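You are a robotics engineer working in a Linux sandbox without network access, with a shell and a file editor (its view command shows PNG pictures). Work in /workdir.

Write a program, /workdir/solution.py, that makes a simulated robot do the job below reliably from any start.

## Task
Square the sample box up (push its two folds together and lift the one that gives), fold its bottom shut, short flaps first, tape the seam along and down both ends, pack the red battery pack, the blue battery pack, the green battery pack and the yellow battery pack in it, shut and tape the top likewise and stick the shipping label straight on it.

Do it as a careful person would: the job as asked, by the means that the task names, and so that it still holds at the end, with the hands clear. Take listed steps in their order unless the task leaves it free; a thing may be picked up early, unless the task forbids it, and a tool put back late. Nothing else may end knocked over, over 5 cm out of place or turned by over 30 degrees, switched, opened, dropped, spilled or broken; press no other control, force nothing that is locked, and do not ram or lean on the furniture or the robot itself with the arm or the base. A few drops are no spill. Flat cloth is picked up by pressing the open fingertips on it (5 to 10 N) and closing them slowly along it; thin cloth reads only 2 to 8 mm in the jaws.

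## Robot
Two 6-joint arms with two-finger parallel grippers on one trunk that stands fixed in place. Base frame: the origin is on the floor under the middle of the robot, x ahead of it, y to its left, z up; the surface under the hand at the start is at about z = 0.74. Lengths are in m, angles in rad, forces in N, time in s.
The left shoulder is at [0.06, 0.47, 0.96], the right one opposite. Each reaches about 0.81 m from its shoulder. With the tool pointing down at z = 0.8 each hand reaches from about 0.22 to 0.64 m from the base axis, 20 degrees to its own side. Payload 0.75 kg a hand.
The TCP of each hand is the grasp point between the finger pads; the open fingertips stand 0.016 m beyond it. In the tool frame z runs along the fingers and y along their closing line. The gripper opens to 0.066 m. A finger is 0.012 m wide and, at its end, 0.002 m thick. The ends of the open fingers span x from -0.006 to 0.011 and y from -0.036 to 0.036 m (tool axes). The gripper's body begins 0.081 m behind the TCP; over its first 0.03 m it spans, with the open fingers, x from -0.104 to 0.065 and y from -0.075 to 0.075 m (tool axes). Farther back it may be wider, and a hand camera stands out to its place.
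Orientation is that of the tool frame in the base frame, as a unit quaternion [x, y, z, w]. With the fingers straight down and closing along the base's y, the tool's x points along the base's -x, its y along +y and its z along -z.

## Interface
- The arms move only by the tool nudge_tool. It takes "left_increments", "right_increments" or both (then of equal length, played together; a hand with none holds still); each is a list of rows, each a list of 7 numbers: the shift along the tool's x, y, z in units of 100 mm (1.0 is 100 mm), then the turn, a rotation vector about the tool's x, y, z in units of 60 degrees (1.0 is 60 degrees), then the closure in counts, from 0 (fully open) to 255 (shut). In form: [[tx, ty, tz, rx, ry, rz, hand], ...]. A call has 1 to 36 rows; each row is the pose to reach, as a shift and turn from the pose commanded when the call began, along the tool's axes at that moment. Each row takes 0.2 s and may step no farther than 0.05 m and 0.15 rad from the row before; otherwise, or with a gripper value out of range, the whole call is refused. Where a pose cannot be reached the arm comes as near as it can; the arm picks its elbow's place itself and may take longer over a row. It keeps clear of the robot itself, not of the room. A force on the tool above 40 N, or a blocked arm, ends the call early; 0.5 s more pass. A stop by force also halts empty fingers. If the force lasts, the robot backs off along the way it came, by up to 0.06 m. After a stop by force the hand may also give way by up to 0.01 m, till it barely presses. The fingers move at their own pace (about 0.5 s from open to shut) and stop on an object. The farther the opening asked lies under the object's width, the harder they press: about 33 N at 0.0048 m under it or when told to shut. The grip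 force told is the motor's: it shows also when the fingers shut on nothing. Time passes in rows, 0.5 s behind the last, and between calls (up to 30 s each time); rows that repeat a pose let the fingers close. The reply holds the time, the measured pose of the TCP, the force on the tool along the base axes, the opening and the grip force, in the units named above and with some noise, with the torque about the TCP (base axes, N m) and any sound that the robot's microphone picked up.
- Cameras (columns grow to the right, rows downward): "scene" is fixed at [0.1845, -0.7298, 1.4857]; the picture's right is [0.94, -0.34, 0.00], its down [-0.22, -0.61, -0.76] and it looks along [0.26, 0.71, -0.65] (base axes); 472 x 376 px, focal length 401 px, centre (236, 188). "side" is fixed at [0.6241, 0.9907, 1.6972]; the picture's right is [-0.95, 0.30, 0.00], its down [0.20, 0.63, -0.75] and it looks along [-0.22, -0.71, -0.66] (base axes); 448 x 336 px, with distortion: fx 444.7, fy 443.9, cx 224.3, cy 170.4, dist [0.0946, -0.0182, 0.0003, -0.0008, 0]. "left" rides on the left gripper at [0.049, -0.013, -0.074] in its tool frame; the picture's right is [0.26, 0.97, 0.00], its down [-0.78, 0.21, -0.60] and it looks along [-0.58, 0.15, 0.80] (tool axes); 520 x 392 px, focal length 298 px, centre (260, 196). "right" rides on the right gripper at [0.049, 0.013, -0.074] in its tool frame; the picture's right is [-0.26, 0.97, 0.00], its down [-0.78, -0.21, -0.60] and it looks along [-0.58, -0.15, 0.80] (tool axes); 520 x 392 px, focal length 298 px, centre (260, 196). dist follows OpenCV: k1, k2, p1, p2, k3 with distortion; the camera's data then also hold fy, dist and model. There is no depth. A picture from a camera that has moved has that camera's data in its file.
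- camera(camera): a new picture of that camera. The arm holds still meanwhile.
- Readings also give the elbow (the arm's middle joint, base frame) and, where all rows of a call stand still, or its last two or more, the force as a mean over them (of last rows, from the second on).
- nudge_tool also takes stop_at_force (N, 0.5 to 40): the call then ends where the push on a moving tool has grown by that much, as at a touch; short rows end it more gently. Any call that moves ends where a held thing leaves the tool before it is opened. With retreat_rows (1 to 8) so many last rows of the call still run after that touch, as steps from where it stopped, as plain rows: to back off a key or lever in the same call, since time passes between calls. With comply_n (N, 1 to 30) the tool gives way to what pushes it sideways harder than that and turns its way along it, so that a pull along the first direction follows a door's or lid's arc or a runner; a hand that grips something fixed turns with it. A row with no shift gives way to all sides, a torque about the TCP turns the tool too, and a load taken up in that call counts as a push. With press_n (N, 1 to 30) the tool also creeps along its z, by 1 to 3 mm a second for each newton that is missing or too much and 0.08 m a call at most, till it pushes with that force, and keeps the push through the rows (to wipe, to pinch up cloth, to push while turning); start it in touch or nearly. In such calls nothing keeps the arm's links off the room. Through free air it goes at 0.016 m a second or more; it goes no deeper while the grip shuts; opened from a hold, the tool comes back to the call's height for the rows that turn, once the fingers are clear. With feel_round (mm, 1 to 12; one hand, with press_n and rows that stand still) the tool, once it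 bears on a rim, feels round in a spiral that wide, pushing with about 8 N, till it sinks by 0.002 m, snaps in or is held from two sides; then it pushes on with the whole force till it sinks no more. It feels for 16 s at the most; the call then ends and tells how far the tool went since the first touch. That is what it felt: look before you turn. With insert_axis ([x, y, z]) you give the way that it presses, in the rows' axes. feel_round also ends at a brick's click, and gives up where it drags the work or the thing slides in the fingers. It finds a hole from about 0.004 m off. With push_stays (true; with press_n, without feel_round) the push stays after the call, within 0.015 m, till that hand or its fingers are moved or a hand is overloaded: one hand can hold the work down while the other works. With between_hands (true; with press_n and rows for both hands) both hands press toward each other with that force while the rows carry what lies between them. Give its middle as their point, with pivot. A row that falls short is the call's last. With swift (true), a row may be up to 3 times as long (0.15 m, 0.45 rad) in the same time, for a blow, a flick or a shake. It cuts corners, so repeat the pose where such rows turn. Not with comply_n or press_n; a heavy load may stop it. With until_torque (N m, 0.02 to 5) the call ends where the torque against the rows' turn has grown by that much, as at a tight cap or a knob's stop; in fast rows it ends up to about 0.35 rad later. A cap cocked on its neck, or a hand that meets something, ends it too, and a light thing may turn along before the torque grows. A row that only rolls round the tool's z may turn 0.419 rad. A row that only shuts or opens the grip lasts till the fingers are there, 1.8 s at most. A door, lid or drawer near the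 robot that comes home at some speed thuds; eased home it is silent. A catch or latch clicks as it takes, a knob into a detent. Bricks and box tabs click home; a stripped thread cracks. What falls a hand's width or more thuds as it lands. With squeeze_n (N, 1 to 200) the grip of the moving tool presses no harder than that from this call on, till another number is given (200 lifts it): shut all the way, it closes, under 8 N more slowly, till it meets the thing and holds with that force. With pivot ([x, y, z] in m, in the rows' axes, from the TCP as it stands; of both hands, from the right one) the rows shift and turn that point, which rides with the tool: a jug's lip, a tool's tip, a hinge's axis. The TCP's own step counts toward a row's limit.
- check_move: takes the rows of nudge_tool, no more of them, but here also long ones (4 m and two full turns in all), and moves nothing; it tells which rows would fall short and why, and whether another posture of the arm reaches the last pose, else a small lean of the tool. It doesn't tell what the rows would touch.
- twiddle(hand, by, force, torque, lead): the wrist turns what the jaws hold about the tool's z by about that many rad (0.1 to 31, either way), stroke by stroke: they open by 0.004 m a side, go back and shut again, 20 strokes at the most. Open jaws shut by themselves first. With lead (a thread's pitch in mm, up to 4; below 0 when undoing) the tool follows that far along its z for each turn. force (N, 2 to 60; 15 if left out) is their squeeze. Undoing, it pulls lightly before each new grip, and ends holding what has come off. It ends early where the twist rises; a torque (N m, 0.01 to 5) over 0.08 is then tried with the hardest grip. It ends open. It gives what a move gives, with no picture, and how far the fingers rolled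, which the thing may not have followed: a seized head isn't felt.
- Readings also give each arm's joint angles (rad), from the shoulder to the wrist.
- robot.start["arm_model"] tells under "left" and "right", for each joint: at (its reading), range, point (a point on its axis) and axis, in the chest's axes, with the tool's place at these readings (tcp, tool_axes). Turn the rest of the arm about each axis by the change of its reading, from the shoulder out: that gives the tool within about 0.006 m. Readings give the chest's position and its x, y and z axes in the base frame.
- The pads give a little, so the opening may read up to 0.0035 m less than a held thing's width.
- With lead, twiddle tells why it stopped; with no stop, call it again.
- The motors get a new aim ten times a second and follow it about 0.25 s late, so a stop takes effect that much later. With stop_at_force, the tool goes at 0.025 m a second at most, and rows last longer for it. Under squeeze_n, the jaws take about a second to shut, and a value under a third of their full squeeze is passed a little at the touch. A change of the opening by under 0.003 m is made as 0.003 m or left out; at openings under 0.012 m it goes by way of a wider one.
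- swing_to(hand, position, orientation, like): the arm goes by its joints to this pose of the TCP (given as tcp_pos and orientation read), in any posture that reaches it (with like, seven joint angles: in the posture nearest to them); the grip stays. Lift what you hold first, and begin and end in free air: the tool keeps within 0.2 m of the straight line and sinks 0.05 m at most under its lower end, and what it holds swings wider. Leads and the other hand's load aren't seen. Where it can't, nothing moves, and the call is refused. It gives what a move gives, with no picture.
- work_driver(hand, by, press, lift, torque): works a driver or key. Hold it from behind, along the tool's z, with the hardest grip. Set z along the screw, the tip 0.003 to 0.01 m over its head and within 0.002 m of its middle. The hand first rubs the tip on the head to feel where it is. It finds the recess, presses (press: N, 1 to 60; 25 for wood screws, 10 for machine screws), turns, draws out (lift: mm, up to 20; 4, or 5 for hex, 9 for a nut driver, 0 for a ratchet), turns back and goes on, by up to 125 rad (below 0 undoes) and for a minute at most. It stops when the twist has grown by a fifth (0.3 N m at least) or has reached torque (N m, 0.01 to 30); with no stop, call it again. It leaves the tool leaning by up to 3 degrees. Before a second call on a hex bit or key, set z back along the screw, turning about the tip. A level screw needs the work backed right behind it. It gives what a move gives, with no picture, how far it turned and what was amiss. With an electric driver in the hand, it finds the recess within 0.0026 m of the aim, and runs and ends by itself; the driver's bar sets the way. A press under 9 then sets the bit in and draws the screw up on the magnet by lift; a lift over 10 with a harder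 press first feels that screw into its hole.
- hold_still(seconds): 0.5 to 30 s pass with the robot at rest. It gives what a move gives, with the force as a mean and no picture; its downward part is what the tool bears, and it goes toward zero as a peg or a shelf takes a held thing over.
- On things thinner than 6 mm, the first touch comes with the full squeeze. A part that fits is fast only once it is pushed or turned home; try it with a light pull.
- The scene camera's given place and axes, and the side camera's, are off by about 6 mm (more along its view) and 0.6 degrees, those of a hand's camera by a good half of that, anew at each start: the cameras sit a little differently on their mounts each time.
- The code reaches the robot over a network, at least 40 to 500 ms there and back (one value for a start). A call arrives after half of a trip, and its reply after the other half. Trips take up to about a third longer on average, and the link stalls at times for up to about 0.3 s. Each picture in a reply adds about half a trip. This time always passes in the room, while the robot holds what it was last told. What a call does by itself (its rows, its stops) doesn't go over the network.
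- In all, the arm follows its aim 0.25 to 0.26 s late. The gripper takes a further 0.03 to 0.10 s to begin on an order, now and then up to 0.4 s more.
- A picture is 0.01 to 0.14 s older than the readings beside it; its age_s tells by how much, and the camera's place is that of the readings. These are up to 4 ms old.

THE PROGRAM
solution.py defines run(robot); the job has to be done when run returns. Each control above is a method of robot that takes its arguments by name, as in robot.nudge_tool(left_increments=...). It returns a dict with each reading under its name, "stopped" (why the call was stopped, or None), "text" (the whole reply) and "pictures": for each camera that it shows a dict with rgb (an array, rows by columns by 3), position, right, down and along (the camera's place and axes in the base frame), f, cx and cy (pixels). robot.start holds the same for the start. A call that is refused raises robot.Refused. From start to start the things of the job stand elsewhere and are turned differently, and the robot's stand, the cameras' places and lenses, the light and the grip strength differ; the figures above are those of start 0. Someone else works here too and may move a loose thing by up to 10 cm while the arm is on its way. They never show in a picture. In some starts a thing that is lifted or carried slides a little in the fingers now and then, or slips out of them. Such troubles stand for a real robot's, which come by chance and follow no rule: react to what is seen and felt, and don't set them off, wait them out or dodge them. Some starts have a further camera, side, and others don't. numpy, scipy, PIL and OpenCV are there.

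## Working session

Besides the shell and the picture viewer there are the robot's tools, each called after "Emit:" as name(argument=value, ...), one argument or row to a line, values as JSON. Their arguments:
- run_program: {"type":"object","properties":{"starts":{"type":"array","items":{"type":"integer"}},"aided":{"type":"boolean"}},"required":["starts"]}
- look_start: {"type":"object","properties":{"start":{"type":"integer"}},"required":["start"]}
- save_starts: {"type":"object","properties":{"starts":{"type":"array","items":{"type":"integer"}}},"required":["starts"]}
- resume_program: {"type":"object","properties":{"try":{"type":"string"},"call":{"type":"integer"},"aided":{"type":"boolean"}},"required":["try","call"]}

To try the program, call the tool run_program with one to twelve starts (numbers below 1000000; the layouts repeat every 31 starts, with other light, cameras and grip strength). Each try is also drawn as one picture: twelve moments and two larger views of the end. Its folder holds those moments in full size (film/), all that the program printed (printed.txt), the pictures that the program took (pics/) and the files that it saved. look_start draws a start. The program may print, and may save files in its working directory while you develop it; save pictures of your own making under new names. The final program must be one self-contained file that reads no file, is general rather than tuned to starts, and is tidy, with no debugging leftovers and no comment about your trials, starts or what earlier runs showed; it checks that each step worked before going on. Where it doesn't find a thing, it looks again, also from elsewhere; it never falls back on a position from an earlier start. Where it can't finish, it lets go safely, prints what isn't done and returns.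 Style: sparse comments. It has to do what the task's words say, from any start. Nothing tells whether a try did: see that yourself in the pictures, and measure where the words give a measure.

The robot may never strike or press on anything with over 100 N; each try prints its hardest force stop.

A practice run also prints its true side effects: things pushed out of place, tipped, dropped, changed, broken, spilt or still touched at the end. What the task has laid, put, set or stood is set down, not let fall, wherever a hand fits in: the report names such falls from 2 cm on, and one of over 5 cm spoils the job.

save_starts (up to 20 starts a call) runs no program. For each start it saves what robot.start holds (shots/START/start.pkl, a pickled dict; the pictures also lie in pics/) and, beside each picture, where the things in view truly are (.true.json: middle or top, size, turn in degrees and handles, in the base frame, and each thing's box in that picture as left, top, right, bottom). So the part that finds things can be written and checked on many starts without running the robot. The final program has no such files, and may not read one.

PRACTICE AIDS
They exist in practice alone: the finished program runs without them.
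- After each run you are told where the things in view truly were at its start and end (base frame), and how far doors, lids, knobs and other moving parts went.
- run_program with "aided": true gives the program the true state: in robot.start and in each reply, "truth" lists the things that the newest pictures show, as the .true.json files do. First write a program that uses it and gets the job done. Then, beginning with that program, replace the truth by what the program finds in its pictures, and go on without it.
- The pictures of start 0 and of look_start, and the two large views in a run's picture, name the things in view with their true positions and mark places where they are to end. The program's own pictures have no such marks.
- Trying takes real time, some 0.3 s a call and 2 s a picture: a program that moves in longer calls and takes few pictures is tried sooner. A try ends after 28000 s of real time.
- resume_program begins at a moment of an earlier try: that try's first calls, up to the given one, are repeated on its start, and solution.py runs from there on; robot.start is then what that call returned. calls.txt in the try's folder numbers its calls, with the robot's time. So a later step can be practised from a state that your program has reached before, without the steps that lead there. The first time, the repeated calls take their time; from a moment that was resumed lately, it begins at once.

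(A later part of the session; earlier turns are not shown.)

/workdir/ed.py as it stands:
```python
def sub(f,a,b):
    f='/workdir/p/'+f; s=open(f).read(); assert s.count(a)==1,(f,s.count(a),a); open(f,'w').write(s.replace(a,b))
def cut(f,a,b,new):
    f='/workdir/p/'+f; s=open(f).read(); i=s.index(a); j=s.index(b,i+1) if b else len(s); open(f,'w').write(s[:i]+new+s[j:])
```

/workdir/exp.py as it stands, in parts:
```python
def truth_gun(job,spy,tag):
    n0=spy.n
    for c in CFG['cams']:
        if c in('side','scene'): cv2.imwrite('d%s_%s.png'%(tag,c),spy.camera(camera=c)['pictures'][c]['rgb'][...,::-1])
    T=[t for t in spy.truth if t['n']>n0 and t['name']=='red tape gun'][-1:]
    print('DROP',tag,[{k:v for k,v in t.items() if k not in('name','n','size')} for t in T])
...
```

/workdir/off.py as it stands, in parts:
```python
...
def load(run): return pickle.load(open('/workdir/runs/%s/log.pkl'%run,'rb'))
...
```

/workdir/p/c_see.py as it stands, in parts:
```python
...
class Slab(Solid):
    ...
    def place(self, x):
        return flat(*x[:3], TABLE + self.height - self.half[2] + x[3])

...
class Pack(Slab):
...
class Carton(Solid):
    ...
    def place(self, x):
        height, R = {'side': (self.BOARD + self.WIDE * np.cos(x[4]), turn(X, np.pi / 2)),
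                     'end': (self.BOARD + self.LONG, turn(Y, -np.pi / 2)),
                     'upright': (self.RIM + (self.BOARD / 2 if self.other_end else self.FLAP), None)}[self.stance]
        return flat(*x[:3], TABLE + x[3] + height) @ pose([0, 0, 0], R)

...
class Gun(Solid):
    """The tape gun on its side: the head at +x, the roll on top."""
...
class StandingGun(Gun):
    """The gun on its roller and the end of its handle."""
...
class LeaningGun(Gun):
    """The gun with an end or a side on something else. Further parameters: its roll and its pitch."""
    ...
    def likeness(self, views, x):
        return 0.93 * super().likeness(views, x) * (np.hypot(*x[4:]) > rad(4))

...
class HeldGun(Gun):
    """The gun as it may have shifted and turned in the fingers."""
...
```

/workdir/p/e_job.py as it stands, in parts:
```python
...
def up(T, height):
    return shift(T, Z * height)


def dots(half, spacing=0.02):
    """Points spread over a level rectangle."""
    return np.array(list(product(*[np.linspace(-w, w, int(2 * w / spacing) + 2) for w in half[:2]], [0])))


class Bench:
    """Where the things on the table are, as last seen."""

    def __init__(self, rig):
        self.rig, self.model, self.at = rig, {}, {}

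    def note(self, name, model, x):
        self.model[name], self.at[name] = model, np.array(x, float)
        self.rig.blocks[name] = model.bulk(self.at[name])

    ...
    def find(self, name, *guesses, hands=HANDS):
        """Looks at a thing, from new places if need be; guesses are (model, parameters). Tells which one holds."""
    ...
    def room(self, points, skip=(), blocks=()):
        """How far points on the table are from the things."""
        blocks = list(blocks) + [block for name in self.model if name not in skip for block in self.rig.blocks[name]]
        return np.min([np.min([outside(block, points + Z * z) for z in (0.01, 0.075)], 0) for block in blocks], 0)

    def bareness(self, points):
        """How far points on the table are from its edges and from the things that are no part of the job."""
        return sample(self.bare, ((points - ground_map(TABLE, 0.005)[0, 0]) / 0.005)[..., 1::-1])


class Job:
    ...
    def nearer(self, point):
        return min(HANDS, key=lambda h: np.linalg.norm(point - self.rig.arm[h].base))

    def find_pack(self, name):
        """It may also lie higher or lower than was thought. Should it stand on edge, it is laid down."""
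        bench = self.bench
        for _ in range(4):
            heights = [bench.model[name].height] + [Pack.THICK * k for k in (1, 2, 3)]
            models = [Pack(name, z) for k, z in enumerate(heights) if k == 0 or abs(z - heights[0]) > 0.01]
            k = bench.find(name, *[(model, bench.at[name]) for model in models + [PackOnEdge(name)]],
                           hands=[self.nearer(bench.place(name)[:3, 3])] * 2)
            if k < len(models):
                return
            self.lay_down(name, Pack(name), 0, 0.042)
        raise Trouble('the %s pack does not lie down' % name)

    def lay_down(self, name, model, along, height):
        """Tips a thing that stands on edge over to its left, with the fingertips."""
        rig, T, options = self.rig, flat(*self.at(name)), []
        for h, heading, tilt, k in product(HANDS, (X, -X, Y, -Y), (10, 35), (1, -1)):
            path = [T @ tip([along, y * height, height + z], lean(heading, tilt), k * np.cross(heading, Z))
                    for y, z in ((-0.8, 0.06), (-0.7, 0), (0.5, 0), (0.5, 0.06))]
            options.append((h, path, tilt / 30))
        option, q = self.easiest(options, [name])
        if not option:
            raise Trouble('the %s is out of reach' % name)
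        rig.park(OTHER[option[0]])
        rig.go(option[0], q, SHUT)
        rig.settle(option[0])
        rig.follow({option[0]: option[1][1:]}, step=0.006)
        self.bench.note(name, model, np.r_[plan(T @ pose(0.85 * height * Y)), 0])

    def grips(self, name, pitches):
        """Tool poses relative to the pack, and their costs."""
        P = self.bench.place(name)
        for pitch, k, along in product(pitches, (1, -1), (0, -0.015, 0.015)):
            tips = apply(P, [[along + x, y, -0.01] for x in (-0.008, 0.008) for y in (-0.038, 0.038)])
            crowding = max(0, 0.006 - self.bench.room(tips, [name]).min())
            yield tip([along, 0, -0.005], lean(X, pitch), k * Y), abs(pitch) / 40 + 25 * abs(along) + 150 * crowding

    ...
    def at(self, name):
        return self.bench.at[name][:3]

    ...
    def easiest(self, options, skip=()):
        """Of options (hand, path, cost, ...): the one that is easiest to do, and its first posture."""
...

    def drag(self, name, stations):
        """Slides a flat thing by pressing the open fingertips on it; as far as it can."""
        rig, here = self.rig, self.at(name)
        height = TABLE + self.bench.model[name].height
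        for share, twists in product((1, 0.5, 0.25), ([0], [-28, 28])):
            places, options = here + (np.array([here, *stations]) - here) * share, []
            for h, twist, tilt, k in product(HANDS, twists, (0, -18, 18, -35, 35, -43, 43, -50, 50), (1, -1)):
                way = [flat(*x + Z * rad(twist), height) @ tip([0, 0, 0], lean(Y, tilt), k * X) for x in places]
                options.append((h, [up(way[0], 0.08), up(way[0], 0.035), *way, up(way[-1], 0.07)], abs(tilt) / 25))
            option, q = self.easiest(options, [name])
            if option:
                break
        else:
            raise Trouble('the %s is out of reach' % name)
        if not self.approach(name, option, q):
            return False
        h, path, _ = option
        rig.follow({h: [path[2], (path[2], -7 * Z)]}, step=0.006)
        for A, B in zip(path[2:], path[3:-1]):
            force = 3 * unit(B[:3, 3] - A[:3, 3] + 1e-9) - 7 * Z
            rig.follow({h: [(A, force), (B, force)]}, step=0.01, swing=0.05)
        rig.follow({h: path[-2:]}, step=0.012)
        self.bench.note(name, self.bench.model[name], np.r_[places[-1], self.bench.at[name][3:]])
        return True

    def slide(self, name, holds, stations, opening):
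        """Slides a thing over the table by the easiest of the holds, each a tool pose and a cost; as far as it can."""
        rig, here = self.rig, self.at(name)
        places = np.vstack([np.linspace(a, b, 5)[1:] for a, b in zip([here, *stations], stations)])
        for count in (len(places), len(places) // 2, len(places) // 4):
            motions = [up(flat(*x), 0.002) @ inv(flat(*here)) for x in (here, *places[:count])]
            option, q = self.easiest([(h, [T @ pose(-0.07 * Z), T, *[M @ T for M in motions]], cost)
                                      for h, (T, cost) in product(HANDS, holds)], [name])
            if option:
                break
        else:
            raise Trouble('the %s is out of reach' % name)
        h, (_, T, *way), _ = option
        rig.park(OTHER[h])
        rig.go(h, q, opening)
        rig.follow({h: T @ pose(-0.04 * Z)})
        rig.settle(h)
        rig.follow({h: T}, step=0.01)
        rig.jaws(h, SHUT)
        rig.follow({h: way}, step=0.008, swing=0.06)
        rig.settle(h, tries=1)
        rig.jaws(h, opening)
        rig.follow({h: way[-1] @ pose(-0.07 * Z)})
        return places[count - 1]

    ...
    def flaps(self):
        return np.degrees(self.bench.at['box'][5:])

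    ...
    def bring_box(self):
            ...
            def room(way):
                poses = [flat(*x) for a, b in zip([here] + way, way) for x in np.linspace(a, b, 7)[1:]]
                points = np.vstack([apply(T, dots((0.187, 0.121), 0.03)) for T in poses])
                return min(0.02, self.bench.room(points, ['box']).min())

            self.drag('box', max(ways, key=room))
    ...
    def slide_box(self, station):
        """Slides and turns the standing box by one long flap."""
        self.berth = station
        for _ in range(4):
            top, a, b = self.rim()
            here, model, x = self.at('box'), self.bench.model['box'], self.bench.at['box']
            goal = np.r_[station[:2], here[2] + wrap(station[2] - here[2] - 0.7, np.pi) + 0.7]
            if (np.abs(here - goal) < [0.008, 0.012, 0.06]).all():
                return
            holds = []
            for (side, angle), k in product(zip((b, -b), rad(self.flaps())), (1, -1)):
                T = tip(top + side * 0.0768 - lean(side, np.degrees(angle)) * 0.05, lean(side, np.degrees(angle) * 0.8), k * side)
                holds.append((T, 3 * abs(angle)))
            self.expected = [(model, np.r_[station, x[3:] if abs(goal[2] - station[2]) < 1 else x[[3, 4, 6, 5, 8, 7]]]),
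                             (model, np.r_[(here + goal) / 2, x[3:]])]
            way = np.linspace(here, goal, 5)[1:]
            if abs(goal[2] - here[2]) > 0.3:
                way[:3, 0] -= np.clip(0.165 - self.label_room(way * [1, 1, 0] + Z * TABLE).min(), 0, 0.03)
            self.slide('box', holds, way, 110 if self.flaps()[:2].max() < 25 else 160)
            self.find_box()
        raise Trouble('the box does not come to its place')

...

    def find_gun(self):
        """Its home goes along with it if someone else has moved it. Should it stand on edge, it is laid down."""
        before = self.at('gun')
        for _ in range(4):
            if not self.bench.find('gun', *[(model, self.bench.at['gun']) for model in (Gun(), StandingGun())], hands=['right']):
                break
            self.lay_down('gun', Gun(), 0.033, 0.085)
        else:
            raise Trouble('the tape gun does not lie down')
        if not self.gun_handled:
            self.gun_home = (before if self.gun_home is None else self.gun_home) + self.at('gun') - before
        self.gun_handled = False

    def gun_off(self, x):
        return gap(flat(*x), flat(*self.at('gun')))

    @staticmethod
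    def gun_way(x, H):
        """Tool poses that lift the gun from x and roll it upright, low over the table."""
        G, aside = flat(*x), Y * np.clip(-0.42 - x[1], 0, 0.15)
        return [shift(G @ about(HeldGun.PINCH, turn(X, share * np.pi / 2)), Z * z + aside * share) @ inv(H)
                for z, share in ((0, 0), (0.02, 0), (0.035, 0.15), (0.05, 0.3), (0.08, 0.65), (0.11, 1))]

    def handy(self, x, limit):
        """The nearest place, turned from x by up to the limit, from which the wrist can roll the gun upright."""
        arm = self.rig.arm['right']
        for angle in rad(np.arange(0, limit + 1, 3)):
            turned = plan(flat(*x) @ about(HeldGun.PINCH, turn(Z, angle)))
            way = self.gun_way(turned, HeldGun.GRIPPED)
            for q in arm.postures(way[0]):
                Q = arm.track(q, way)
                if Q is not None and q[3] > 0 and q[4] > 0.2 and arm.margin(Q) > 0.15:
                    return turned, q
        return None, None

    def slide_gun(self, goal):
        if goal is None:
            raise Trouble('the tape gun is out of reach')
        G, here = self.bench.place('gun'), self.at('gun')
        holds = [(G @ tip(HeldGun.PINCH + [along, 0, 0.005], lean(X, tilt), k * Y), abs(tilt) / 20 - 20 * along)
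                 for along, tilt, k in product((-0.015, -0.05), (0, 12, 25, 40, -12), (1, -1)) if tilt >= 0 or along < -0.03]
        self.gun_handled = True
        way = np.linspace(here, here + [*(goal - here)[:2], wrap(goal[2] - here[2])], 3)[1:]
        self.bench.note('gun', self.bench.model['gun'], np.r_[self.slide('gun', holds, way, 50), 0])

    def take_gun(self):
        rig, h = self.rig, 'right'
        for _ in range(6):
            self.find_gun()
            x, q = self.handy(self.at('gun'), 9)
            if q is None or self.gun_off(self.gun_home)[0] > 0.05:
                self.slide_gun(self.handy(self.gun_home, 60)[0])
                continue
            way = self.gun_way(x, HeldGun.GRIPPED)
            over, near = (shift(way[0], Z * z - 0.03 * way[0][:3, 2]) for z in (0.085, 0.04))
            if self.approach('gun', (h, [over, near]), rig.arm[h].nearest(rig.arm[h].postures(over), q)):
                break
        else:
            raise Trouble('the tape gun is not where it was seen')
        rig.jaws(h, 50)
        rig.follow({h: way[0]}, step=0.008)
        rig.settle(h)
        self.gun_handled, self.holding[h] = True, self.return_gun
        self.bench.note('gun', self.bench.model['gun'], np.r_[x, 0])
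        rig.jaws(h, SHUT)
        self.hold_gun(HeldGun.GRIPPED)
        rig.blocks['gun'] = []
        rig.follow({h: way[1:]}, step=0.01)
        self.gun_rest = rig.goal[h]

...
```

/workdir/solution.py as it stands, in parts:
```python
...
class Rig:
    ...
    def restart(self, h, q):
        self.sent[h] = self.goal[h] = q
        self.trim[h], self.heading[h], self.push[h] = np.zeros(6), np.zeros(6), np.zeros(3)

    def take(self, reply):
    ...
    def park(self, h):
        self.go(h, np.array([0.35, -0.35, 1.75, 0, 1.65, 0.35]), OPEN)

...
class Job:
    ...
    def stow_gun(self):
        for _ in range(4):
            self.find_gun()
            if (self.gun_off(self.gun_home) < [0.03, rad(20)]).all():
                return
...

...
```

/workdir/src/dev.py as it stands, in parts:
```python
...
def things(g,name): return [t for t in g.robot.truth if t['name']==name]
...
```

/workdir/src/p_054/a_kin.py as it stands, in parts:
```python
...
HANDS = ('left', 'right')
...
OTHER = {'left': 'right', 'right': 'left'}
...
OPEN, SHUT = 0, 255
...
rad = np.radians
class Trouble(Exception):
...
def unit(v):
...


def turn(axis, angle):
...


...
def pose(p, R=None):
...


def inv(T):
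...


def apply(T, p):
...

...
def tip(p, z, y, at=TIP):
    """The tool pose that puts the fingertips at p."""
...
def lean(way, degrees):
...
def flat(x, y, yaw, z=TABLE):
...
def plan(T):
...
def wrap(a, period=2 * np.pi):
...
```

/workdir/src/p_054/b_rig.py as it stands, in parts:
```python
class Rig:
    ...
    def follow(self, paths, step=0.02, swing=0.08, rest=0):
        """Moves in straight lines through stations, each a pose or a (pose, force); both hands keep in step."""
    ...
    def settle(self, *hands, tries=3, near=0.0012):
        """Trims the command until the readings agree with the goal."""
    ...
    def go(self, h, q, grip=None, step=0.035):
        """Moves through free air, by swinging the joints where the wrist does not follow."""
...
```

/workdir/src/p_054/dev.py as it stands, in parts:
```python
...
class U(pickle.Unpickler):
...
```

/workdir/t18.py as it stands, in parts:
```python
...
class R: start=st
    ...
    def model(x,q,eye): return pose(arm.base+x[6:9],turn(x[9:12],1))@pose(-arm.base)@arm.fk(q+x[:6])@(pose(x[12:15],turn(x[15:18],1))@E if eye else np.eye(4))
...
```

```bash
cd /workdir; cat > e.py <<'EOF'
from ed import *
sub('c_see.py','0.93 * super()','0.85 * super()')
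cut('e_job.py','    def find_gun(self):','    def gun_off','''    def find_gun(self):
        """It is laid flat if need be. Its home goes along with it if someone else has moved it."""
        before = self.at('gun')
        for _ in range(8):
            x = self.bench.at['gun'][:4]
            guesses = [(Gun(), x), (StandingGun(), x)] + [(LeaningGun(), np.r_[x, 0, 0])] * self.gun_handled
            k = self.bench.find('gun', *guesses, hands=['right'])
            if self.gun_off(x[:3])[0] > 0.05:
                continue
            if k == 0:
                break
            if k == 1:
                self.lay_down('gun', Gun(), 0.033, 0.085)
            else:
                self.slide_gun(self.gun_home)
        else:
            raise Trouble('the tape gun does not lie flat')
        if not self.gun_handled:
            self.gun_home = (before if self.gun_home is None else self.gun_home) + self.at('gun') - before
        self.gun_handled = False

''')
cut('e_job.py','    def slide_gun(self, goal):','    def take_gun','''    def slide_gun(self, goal):
        """By its handle, the way that keeps clearest of other things. If that is too far off, it is dragged nearer."""
        if goal is None:
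            raise Trouble('the tape gun is out of reach')
        bench, G, here = self.bench, self.bench.place('gun'), self.at('gun')
        change = np.r_[(goal - here)[:2], wrap(goal[2] - here[2])]
        ways = [[here + change * share, here + change] for share in product((0.5, 0.1, 0.9), repeat=3)]
        holds = [(G @ tip(HeldGun.PINCH + [along, 0, 0.005], lean(X, tilt), k * Y), abs(tilt) / 20 - 20 * along)
                 for along, tilt, k in product((-0.015, -0.05), (0, 12, 25, 40, -12), (1, -1)) if tilt >= 0 or along < -0.03]

        def crowding(way):
            points = swept(dots((0.15, 0.05), 0.03), [here, *way])
            return np.maximum(0, 0.015 - np.minimum(bench.room(points, ['gun']), bench.bareness(points))).sum()

        self.gun_handled = True
        x = self.slide('gun', holds, min(ways, key=crowding) if np.abs(change).max() > 0.15 else ways[0], 50)
        if x is not None:
            bench.note('gun', Gun(), np.r_[x, 0])
        else:
            self.drag('gun', [here + 0.12 * unit([0.4 - here[0], -0.38 - here[1], 0])], apply(G, Gun.ROLL + 0.026 * Z))

''')
sub('e_job.py','''                break
        else:
            raise Trouble('the %s is out of reach' % name)
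        h, (_, T, *way), _ = option''','''                break
        else:
            return None
        h, (_, T, *way), _ = option''')
sub('e_job.py','''        """Slides a thing over the table by the easiest of the holds, each a tool pose and a cost; as far as it can."""''','''        """Slides a thing by the easiest of the holds, each a tool pose and a cost; tells how far it could, or None."""''')
sub('e_job.py','''            self.slide('box', holds, way, 110 if self.flaps()[:2].max() < 25 else 160)
''','''            if self.slide('box', holds, way, 110 if self.flaps()[:2].max() < 25 else 160) is None:
                break
''')
cut('e_job.py','    def drag(self, name, stations):','            option, q = self.easiest(options, [name])','''    def drag(self, name, stations, spot=None):
        """Slides a thing by pressing the open fingertips on its middle or on the spot; as far as it can."""
        rig, here = self.rig, self.at(name)
        spot = Z * self.bench.model[name].height if spot is None else apply(inv(flat(*here)), spot)
        for share, twists in product((1, 0.5, 0.25), ([0], [-28, 28, 90] if name == 'gun' else [-28, 28])):
            places, options = here + (np.array([here, *stations]) - here) * share, []
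            for h, twist, tilt, k in product(HANDS, twists, (0, -18, 18, -35, 35, -43, 43, -50, 50), (1, -1)):
                way = [flat(*x) @ pose(spot, turn(Z, rad(twist))) @ tip([0, 0, 0], lean(Y, tilt), k * X) for x in places]
                options.append((h, [up(way[0], 0.08), up(way[0], 0.035), *way, up(way[-1], 0.07)], abs(tilt) / 25))
''')
sub('e_job.py','''[-28, 28, 90] if name == 'gun' else [-28, 28])''','''[-28, 28], [-60, 60, 90])''')
sub('e_job.py','''class Bench:''','''def swept(points, stations):
    """Where points of a thing come to as it slides through the stations."""
    return np.vstack([apply(flat(*x), points) for a, b in zip(stations, stations[1:]) for x in np.linspace(a, b, 7)[1:]])


class Bench:''')
sub('e_job.py','''                poses = [flat(*x) for a, b in zip([here] + way, way) for x in np.linspace(a, b, 7)[1:]]
                points = np.vstack([apply(T, dots((0.187, 0.121), 0.03)) for T in poses])
                return min(0.02, self.bench.room(points, ['box']).min())
''','''                return min(0.02, self.bench.room(swept(dots((0.187, 0.121), 0.03), [here, *way]), ['box']).min())
''')
EOF
python3 e.py; grep -n "product((1, 0.5, 0.25)" p/e_job.py; cat dry.py | head -80
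```

```text
437:        for share, twists in product((1, 0.5, 0.25), ([0], [-28, 28], [-60, 60, 90])):
exec(open('off.py').read()); exec(open('lay.py').read().split("if __name__")[0])
import traceback,faulthandler
class Bot:
    Refused=KeyError
    def __init__(s): s.start=pickle.load(open('shots/0/start.pkl','rb'))
def play(self,tracks,grips=None,pushes=None,**o):
    f=sys._getframe(1); where=[]
    while f and f.f_code.co_name not in ('<module>','attempt','dry'): where.append('%s:%d'%(f.f_code.co_name,f.f_lineno)); f=f.f_back
    for h,tr in tracks.items():
        tr=np.array(tr); j=np.abs(np.diff(np.vstack([self.goal[h],tr]),axis=0)).max()
        self.goal[h]=self.q[h]=self.sent[h]=tr[-1]; self.grip[h]=(grips or {}).get(h,self.grip[h])
        self.width[h]=max(0.066*(1-self.grip[h]/255),0.0504 if any(w.startswith("carry") for w in where) else 0.022 if h=="right" and any(w.startswith("lay_strip") for w in where) else 0)
        if pushes: self.push[h]=pushes[h][-1]
        if j>0.45: NOTE.append((where[::-1][:2],h,'jump %.2f'%j))
        if self.arm[h].margin(tr)<0.03: NOTE.append((where[::-1][:2],h,'margin %.2f'%self.arm[h].margin(tr)))
    for h,tr in tracks.items():
        c,r=self.arm[h].balls(np.array(tr),self.width[h],False)
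        for name,bl in self.blocks.items():
            d=min([(outside(b,c)-r).min() for b in bl],default=1)
            if d<-0.002 and name!='box' and not(name=='gun' and 'gun' in ' '.join(where)): NOTE.append(([" ".join(where[::-1][1:3])],h,"%s %.3f"%(name,d)))
        c,r=self.arm[h].balls(np.array(tr),self.width[h]); o,s=self.arm[OTHER[h]].balls(np.array(tracks.get(OTHER[h],[self.goal[OTHER[h]]])),self.width[OTHER[h]])
        d=(np.linalg.norm(c[:,:,None]-o[:,None],axis=-1)-r[:,None]-s).min()
        if d<0.003: NOTE.append((where[::-1][:2],h,'other arm %.3f'%d))
    self.rows+=len(tr)+3
Rig.wait=lambda *a:None; Rig.play=play; Rig.shoot=lambda s,h:(None,s.goal[h]); Rig.rows=0
def find(self,name,*g,hands=HANDS):
    m,x=(g or [(self.model[name],self.at[name])])[0]; self.note(name,m,x); self.watch(m,np.array(x,float),hands,0); return 0
def taped(s,h,e,way):
    c=s.rim()[0]+e*HALF_LENGTH; s.rig.look(h,c,way,0.24); C=s.rig.aim(h)@s.rig.arm[h].eye; d=C[:3,3]-c
    if unit(d)@e<0.4 or os.environ.get('V'): print('   taped',h,'facing %.2f far %.2f'%(unit(d)@e,np.linalg.norm(d)),s.rig.goal[h].round(2))
    return True
_route=Rig.route
def route(s,h,q):
    w=_route(s,h,q)
    if len(s.arm[h].cargo) and (len(w) in (2,3) or os.environ.get("V")): print('   route',sys._getframe(2).f_code.co_name,[s.arm[h].tool(v)[:3,3].round(2) for v in [s.goal[h]]+w],'own %.3f'%min(s.arm[h].own_room(np.linspace(a,b,20)).min() for a,b in zip([s.goal[h]]+w,w)))
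    return w
Rig.route=route
Bench.find=find; Bench.unmoved=lambda *a:True; Job.taped=taped; Job.in_box=lambda s,n:np.linalg.norm((s.at(n)-s.at("box"))[:2])<0.03 and (s.packed.append(n) or s.rig.blocks.update({n:[]}) or True); Job.measure_gun=lambda s:None
def survey(self):
    T=layout(S); g=lambda n:[t for t in T if t['name']==n]
    fs=sorted(glob.glob('runs/*_start*/survey.pkl')); fs=[f for f in fs if int(f.split('start')[1].split('/')[0])%31==S and os.path.exists(f.replace('survey','ck01'))]
    if fs:
        b=U(open(fs[-1].replace('survey','ck01'),'rb')).load()[0].bench; self.bare=b.bare
        for n in b.at: self.note(n,b.model[n],b.at[n])
    else:
        t=(g('sample box') or [dict(centre=[0.42,-0.25],yaw=-90)])[0]; a=rad(t['yaw']); c=np.array(t['centre'][:2])+0.075*np.array([np.cos(a),np.sin(a)])
        self.note('box',FlatCarton(),np.r_[c,a,FlatCarton.REST]); self.note('gun',Gun(),[0.44,min(-0.45,c[1]-0.29),rad(S%7*6-18),0])
        t=g('shipping label')[0]; self.note('label',Label(),[*t['centre'][:2],rad(t['yaw']+90),0]); ly=t['centre'][1]
        for n,t in zip(np.random.default_rng(S).permutation(PACKS),g('battery pack')): self.note(str(n),Pack(str(n)),[*t['centre'][:2],rad(t['yaw']),0])
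        cb=(g('clipboard') or [dict(centre=[0.5,ly+0.27])])[0]['centre']; G=ground_map(TABLE,0.005)
        bare=(G[...,0]>cb[0]-0.28)&(G[...,1]<cb[1]+0.1)&(outside((flat(cb[0],cb[1],0),(0.115,0.08,1)),G)>0)&(G[...,0]<0.66)
        self.bare=cv2.distanceTransform(bare.astype(np.uint8),cv2.DIST_L2,5)*0.005
    self.rig.floor=0.79
    for h in HANDS: self.rig.park(h)
class U(pickle.Unpickler):
    def persistent_load(self,name): return globals()[name]
Bench.survey=survey
_tb=Job.tip_box
def tb(s,m,st,*a):
    _tb(s,m,st,*a); d=s.at("box")[1]-st[1]
    if abs(d)>0.01: print("   tip",m.stance,int(m.other_end>0),"dy %.2f"%d)
Job.tip_box=tb
for S in map(int,sys.argv[1:]):
    faulthandler.dump_traceback_later(150,exit=True); job=Job(Bot()); t0=time.time(); print('#### layout',S)
    for k,(text,action,*args) in enumerate(job.steps()):
        NOTE=[]; t1=time.time()
        try: action(*args); err=None
        except Exception as e: err=traceback.format_exc(limit=-3) if not isinstance(e,Trouble) else str(e)+' '+str([(f.name,f.lineno) for f in traceback.extract_tb(e.__traceback__)[1:4]])
        N={}
        for w,h,s in NOTE: N.setdefault((w[0],h,s.split()[0]),s)
        if N or err or time.time()-t1>25: print(k,text,'%.0fs'%(time.time()-t1),[(a[0],a[1][0],b) for a,b in N.items()],err or '')
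        if k==3: print('  packs',[(n[0],*job.at(n)[:2].round(2).tolist(),round(np.degrees(job.at(n)[2])),int(job.bench.model[n].height/0.02)) for n in PACKS])
        if err: break
    print('  %.0f s cpu, %.0f s robot, box'%(time.time()-t0,job.rig.rows*0.2),job.at('box').round(3))
if os.environ.get('X'): exec(os.environ['X'])
```

```bash
cd /workdir; cat > e.py <<'EOF'
from ed import *
sub('e_job.py','''    def drag(self, name, stations, spot=None):''','''    def drag(self, name, stations, spot=None, turns=(-28, 28)):''')
sub('e_job.py','''([0], [-28, 28], [-60, 60, 90])''','''([0], turns)''')
sub('e_job.py','''            self.drag('gun', [here + 0.12 * unit([0.4 - here[0], -0.38 - here[1], 0])], apply(G, Gun.ROLL + 0.026 * Z))
''','''            nearer = here + 0.12 * unit([0.4 - here[0], -0.38 - here[1], 0])
            self.drag('gun', [nearer], apply(G, Gun.ROLL + 0.026 * Z), (-30, 30, -60, 60, 90))
''')
EOF
python3 e.py; cat mk.sh; grep -n "==" runs/054_start17/out.txt | tail -3; grep -n -B2 -A6 "trouble" runs/054_start17/out.txt | head -30 | cut -c1-200; sed -n '328,336p' runs/054_start17/calls.txt
```

```text
#!/bin/sh
# usage: mk.sh "python statement that sets CFG"
cd /workdir/p; cat [a-h]_*.py dev.py > ../solution.py; echo "$1" >> ../solution.py; python3 -m py_compile ../solution.py
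34:== 7 turn the box for taping [268] t=525
36:== 8 fold the long bottom flaps [285] t=558
39:== 9 tape the bottom [302] t=594
41-  [315] near gun True share 0.86 moved -0.7 -0.2 -0.1 0.0
42-   [323] ['tape:2000', 'lay_strip:2035'] heard: thud | stopped in row 34 (right hand): the held thing left the tool; the commanded pose is now the measured one
43:trouble: stopped in row 34 (right hand): the held thing left the tool; the commanded pose is now the measured one Trouble['tape:2000', 'lay_strip:2035', 'go:434', 'sweep:359']
44-  [336] box k=0 looks=1 share 0.60 at 365.8 -42.5 -0.6 0.6 2.3 51.1 45.3 94.3 87.0 | err -0.0 -0.3 -0.1 -0.2 0.2 3.3 -2.0 3.4 -3.3
45-  [410] gun k=None looks=2 share 0.10 at 445.6 -324.5 5.2 0.0 | err -212.3 -124.1 -86.2 -5.0
46:trouble: the gun is not to be seen Trouble['tape:2000', 'lay_strip:2030', 'take_gun:1925', 'find_gun:1881']
47-  [420] box k=0 looks=1 share 0.56 at 365.8 -42.9 -0.6 0.0 2.4 50.7 45.2 94.3 86.3 | err -0.0 -0.6 -0.1 -0.7 0.2 2.9 -2.1 3.4 -4.0
48-  [497] gun k=None looks=2 share 0.07 at 445.6 -324.5 5.2 0.0 | err -212.3 -124.1 -86.2 -5.0
49:trouble: the gun is not to be seen Trouble['tape:2000', 'lay_strip:2030', 'take_gun:1925', 'find_gun:1881']
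50-  [507] box k=0 looks=1 share 0.63 at 363.0 -46.5 -1.3 0.4 2.5 50.5 48.0 90.7 86.4 | err 0.1 -0.5 -0.3 -0.4 0.1 2.8 0.7 -0.2 -3.9
51-  [584] gun k=None looks=2 share 0.08 at 445.6 -324.5 5.2 0.0 | err -212.3 -124.1 -86.2 -5.0
52:trouble: the gun is not to be seen Trouble['tape:2000', 'lay_strip:2030', 'take_gun:1925', 'find_gun:1881']
53-FAILED Trouble('four attempts have failed') [('attempt', 1203)]
328 649.8 s nudge_tool
329 653.0 s nudge_tool
330 653.9 s swing_to
331 656.7 s nudge_tool
332 657.9 s nudge_tool
333 658.0 s camera
334 661.9 s nudge_tool
335 663.1 s nudge_tool
336 663.1 s camera
```

```bash
cd /workdir; grep -n -A6 "if robot.start\['time'\]>1" p/dev.py
```

```text
142:    if robot.start['time']>1:
143-        cks=[(f,U(open(f,'rb')).load()) for r in CFG['resume'] for f in glob.glob('/workdir/runs/%s*/ck*.pkl'%r)]
144-        f,ck=min(cks,key=lambda c:1e-4*abs(c[1][0].rig.last['time']-robot.start['time'])+sum(np.abs(np.array(c[1][0].rig.last[h+'_tcp_pos'])-robot.start[h+'_tcp_pos']).sum()*10+np.abs(np.array(c[1][0].rig.last[h+'_joint angles'])-robot.start[h+'_joint angles']).sum() for h in HANDS)); first=int(f[-6:-4])
145-        job,spy.n,spy.gauge,CFG['cams']=ck; job.rig.robot=spy; print('resumed',f,job.rig.last['time'],robot.start['time'])
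146-        exec(CFG.get('do',''),globals(),locals())
147-    else: job=Job(spy); CFG['cams']=list(robot.start['pictures'])
148-    spy.rig=job.rig
```

```bash
cd /workdir; python3 - <<'EOF'
from ed import *
sub('dev.py','''        job,spy.n,spy.gauge,CFG['cams']=ck; job.rig.robot=spy;''','''        if 'ck' in CFG:
            f='/workdir/runs/%s/ck%02d.pkl'%CFG['ck']; ck=U(open(f,'rb')).load(); first=CFG['ck'][1]; rig=ck[0].rig; rig.take(robot.start)
            for h in HANDS: rig.restart(h,rig.q[h]); rig.adrift.add(h)
        job,spy.n,spy.gauge,CFG['cams']=ck; job.rig.robot=spy; spy.rig=job.rig;''')
EOF
cat >> exp.py <<'EOF'
def lost(job,spy,x):
    job.gun_home=job.at('gun').copy(); job.gun_handled=True; job.bench.note('gun',Gun(),x)
    for h in HANDS: job.rig.park(h)
    job.stow_gun(); truth_gun(job,spy,'s')
EOF
./mk.sh "$(cat exp.py)
CFG.update(fix=False,strict=False,resume=['054_start17'],ck=('054_start17',9),do='lost(job,spy,[0.4456,-0.3245,0.09,0]); drop_test(job,spy,[(\"out\",0.5),(\"out\",0.7),(\"back\",0.5),(\"back\",0.3)])')"; tail -3 solution.py
```

```text
    for h in HANDS: job.rig.park(h)
    job.stow_gun(); truth_gun(job,spy,'s')
CFG.update(fix=False,strict=False,resume=['054_start17'],ck=('054_start17',9),do='lost(job,spy,[0.4456,-0.3245,0.09,0]); drop_test(job,spy,[("out",0.5),("out",0.7),("back",0.5),("back",0.3)])')
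```

Emit:
resume_program(
  try="054_start17",
  call=336,
  aided=true,
)

```text
start 17: the program ran to its end; ended at 895 s after 103 calls; force stops 0; side effects: order gun is still touched; picture: runs/056_start17/film.png
truly, at the start (base frame, m): sample box middle [0.409, -0.066, 0.742], turned -87.0 degrees; battery pack middle [0.412, 0.116, 0.75], turned -28.0 degrees; sample box inside top [0.37, -0.068, 0.818], turned -87.0 degrees; battery pack middle [0.297, 0.239, 0.75], turned -73.0 degrees; battery pack middle [0.619, -0.056, 0.75], turned 66.0 degrees; battery pack middle [0.525, 0.123, 0.75], turned 87.0 degrees; shipping label middle [0.634, 0.095, 0.815], turned -88.0 degrees; sample box back bottom flap middle [0.333, -0.22, 0.751], turned to 0.0 degrees (shut 90.0, open 0.0); sample box front bottom flap middle [0.325, -0.07, 0.742], turned to 0.0 degrees (shut 90.0, open 0.0); sample box left bottom flap middle [0.328, -0.035, 0.748], turned to 0.0 degrees (shut 90.0, open 0.0); sample box back wall middle [0.416, -0.216, 0.751], turned to 178.0 degrees (shut 90.0, open 0.0); sample box right bottom flap middle [0.338, -0.255, 0.744], turned to -0.0 degrees (shut 90.0, open 0.0); sample box left wall middle [0.407, -0.031, 0.748], turned to 2.0 degrees (shut 90.0, open 0.0); clipboard middle [0.5, 0.325, 0.746], turned -88.0 degrees; sample box right wall middle [0.418, -0.251, 0.744], turned to 2.0 degrees (shut 90.0, open 0.0); sample box left top flap middle [0.487, -0.027, 0.748], turned to 0.0 degrees (shut 90.0, open 0.0)
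truly, at the end (base frame, m): sample box middle [0.364, -0.123, 0.861], turned -1.0 degrees; battery pack middle [0.514, 0.196, 0.75], turned 0.0 degrees; battery pack middle [0.297, 0.239, 0.75], turned -73.0 degrees; battery pack middle [0.573, -0.227, 0.75], turned 90.0 degrees; battery pack middle [0.309, 0.357, 0.75], turned -2.0 degrees; shipping label middle [0.634, 0.095, 0.815], turned -88.0 degrees; sample box front bottom flap middle [0.364, -0.095, 0.933], turned to 47.3 degrees (shut 90.0, open 0.0); red tape gun middle [0.251, -0.501, 0.79], turned 124.0 degrees; sample box left bottom flap middle [0.294, -0.046, 0.903], turned to 90.3 degrees (shut 90.0, open 0.0); sample box right bottom flap middle [0.442, -0.046, 0.903], turned to 90.9 degrees (shut 90.0, open 0.0); sample box left wall middle [0.256, -0.044, 0.861], turned to 87.7 degrees (shut 90.0, open 0.0); clipboard middle [0.5, 0.325, 0.746], turned -88.0 degrees; sample box back bottom flap middle [0.371, 0.002, 0.933], turned to 47.8 degrees (shut 90.0, open 0.0); sample box front top flap middle [0.364, -0.122, 0.778], turned to 1.5 degrees (shut 90.0, open 0.0); sample box back wall middle [0.372, 0.031, 0.861], turned to 92.3 degrees (shut 90.0, open 0.0); sample box right wall middle [0.48, -0.047, 0.861], turned to 87.7 degrees (shut 90.0, open 0.0)
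truly, parts that move: sample box back bottom flap turns from 90 (shut) to 0 (open) degrees: 0 at the start, 0 to 47.8 on the way, 47.8 at the end; sample box front bottom flap turns from 90 (shut) to 0 (open) degrees: 0 at the start, 0 to 47.3 on the way, 47.3 at the end; sample box left bottom flap turns from 90 (shut) to 0 (open) degrees: 0 at the start, 0 to 90.3 on the way, 90.3 at the end; sample box back wall turns from 90 (shut) to 0 (open) degrees: 178 at the start, 92.3 to 178 on the way, 92.3 at the end; sample box right bottom flap turns from 90 (shut) to 0 (open) degrees: -0 at the start, -0 to 90.9 on the way, 90.9 at the end; sample box left wall turns from 90 (shut) to 0 (open) degrees: 2 at the start, 2 to 87.7 on the way, 87.7 at the end; sample box right wall turns from 90 (shut) to 0 (open) degrees: 2 at the start, 2 to 87.7 on the way, 87.7 at the end; sample box left top flap turns from 90 (shut) to 0 (open) degrees: 0 at the start, 0 to 0 on the way, 0 at the end
[]
FAILED Trouble('the gun is not to be seen') [('<module>', 1), ('lost', 2422), ('stow_gun', 2023), ('find_gun', 1904), ('find', 2295), ('find', 1174)]
```

```bash
cd /workdir; cut -c1-230 runs/056_start17/out.txt; python3 tools.py v/a.png 3 1.3 runs/056_start17/film/*0[3-9]*.png runs/056_start17/film/*1[01]*.png; ls runs/056_start17/film
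```

```text
resumed /workdir/runs/054_start17/ck09.pkl 664.2 664.2
  [309] gun k=1 looks=1 share 0.71 at 341.3 -381.2 115.4 0.1 | err -0.9 1.3 0.0 -19.9
  [312] gun k=1 looks=1 share 0.77 at 341.8 -383.5 116.4 -0.3 | err -0.3 -1.0 1.0 -20.3
  [322] gun k=1 looks=1 share 0.79 at 414.6 -559.4 -51.6 0.0 | err 125.3 -141.5 175.0 -20.0
  [325] gun k=1 looks=1 share 0.95 at 289.9 -418.4 -226.1 -0.0 | err 0.6 -0.5 0.5 -20.0
  [328] gun k=1 looks=1 share 0.81 at 289.0 -417.2 -226.4 0.3 | err -0.4 0.7 0.2 -19.7
  [405] gun k=None looks=2 share 0.23 at 236.6 -467.0 133.6 0.0 | err -15.2 31.1 9.2 -21.0
FAILED Trouble('the gun is not to be seen') [('<module>', 1), ('lost', 2422), ('stow_gun', 2023), ('find_gun', 1904), ('find', 2295), ('find', 1174)]
00_594s.png
01_626s.png
02_626s.png
03_663s.png
04_702s.png
05_744s.png
06_744s.png
07_783s.png
08_826s.png
09_876s.png
10_876s.png
11_895s.png
```

View /workdir/v/a.png

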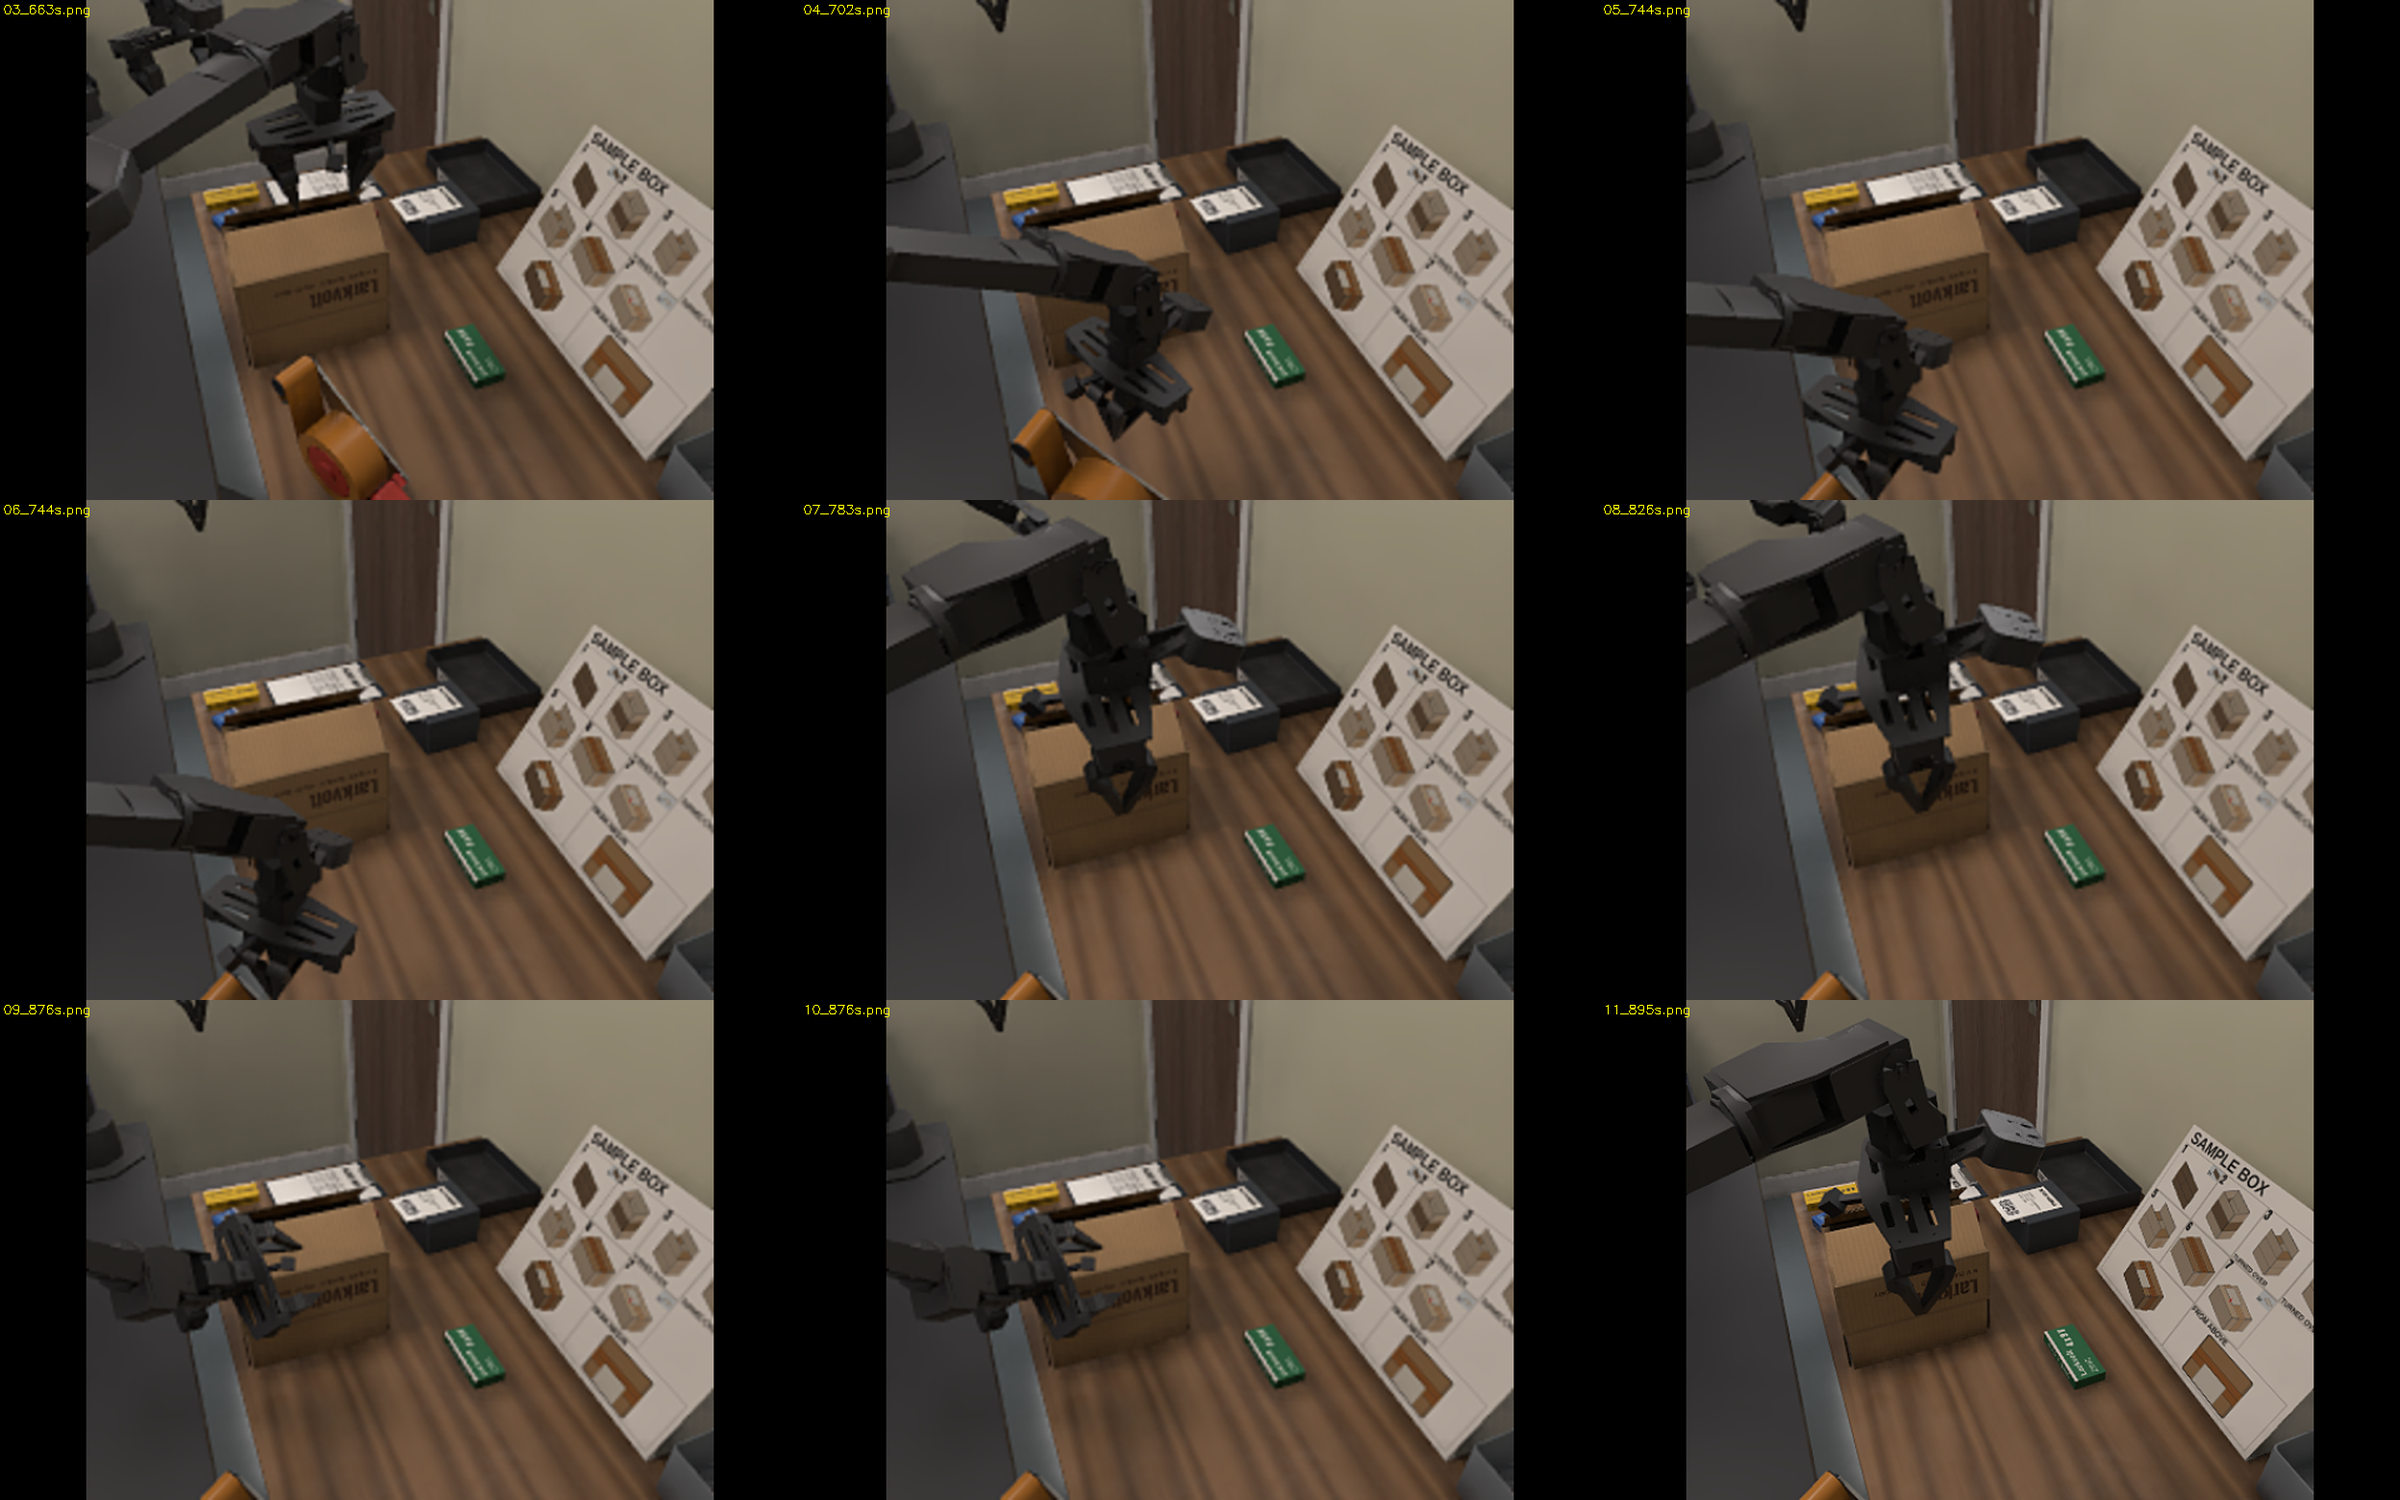

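```bash
cd /workdir; cat > e.py <<'EOF'
from ed import *
cut('e_job.py','    def lay_down(self','    def grips(','''    def lay_down(self, name, model, along, half, height):
        """Tips a thing that stands on edge over to its left, with the fingertips pressed on its top."""
        rig, T, options = self.rig, flat(*self.at(name)), []
        tilts = [turn(X, -rad(angle)) for angle in (0, 15, 30, 45)]
        for h, heading, slant, k in product(HANDS, (X, -X, Y, -Y), (5, 20, 35), (1, -1)):
            arc = [T @ tip(half * Y + R @ [along, -0.6 * half, height], lean(heading, slant), k * np.cross(heading, Z))
                   for R in tilts]
            options.append((h, [up(arc[0], 0.05), *arc, up(arc[-1], 0.08)], slant / (15 if heading[1] > 0 else 30)))
        option, q = self.easiest(options, [name])
        if not option:
            raise Trouble('the %s is out of reach' % name)
        h, (_, *arc, away), _ = option
        rig.park(OTHER[h])
        rig.go(h, q, SHUT)
        rig.follow({h: up(arc[0], 0.01)}, step=0.01)
        rig.settle(h)
        rig.follow({h: [arc[0], *[(A, -5 * T[:3, :3] @ R[:, 2]) for A, R in zip(arc, tilts)], away]}, step=0.005)
        self.bench.note(name, model, np.r_[plan(T @ pose((half + 0.45 * height) * Y)), 0])

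''')
sub('e_job.py','''self.lay_down(name, Pack(name), 0, 0.042)''','''self.lay_down(name, Pack(name), 0, Pack.THICK / 2, 0.051)''')
sub('e_job.py','''self.lay_down('gun', Gun(), 0.033, 0.085)''','''self.lay_down('gun', Gun(), 0.035, 0.024, 0.113)''')
EOF
python3 e.py; ./mk.sh "$(cat exp.py)
CFG.update(fix=False,strict=False,resume=['054_start17'],ck=('054_start17',9),do='lost(job,spy,[0.4456,-0.3245,0.09,0]); drop_test(job,spy,[(\"out\",0.5),(\"out\",0.7),(\"back\",0.5),(\"back\",0.3)])')"
```

```text
(no output)
```

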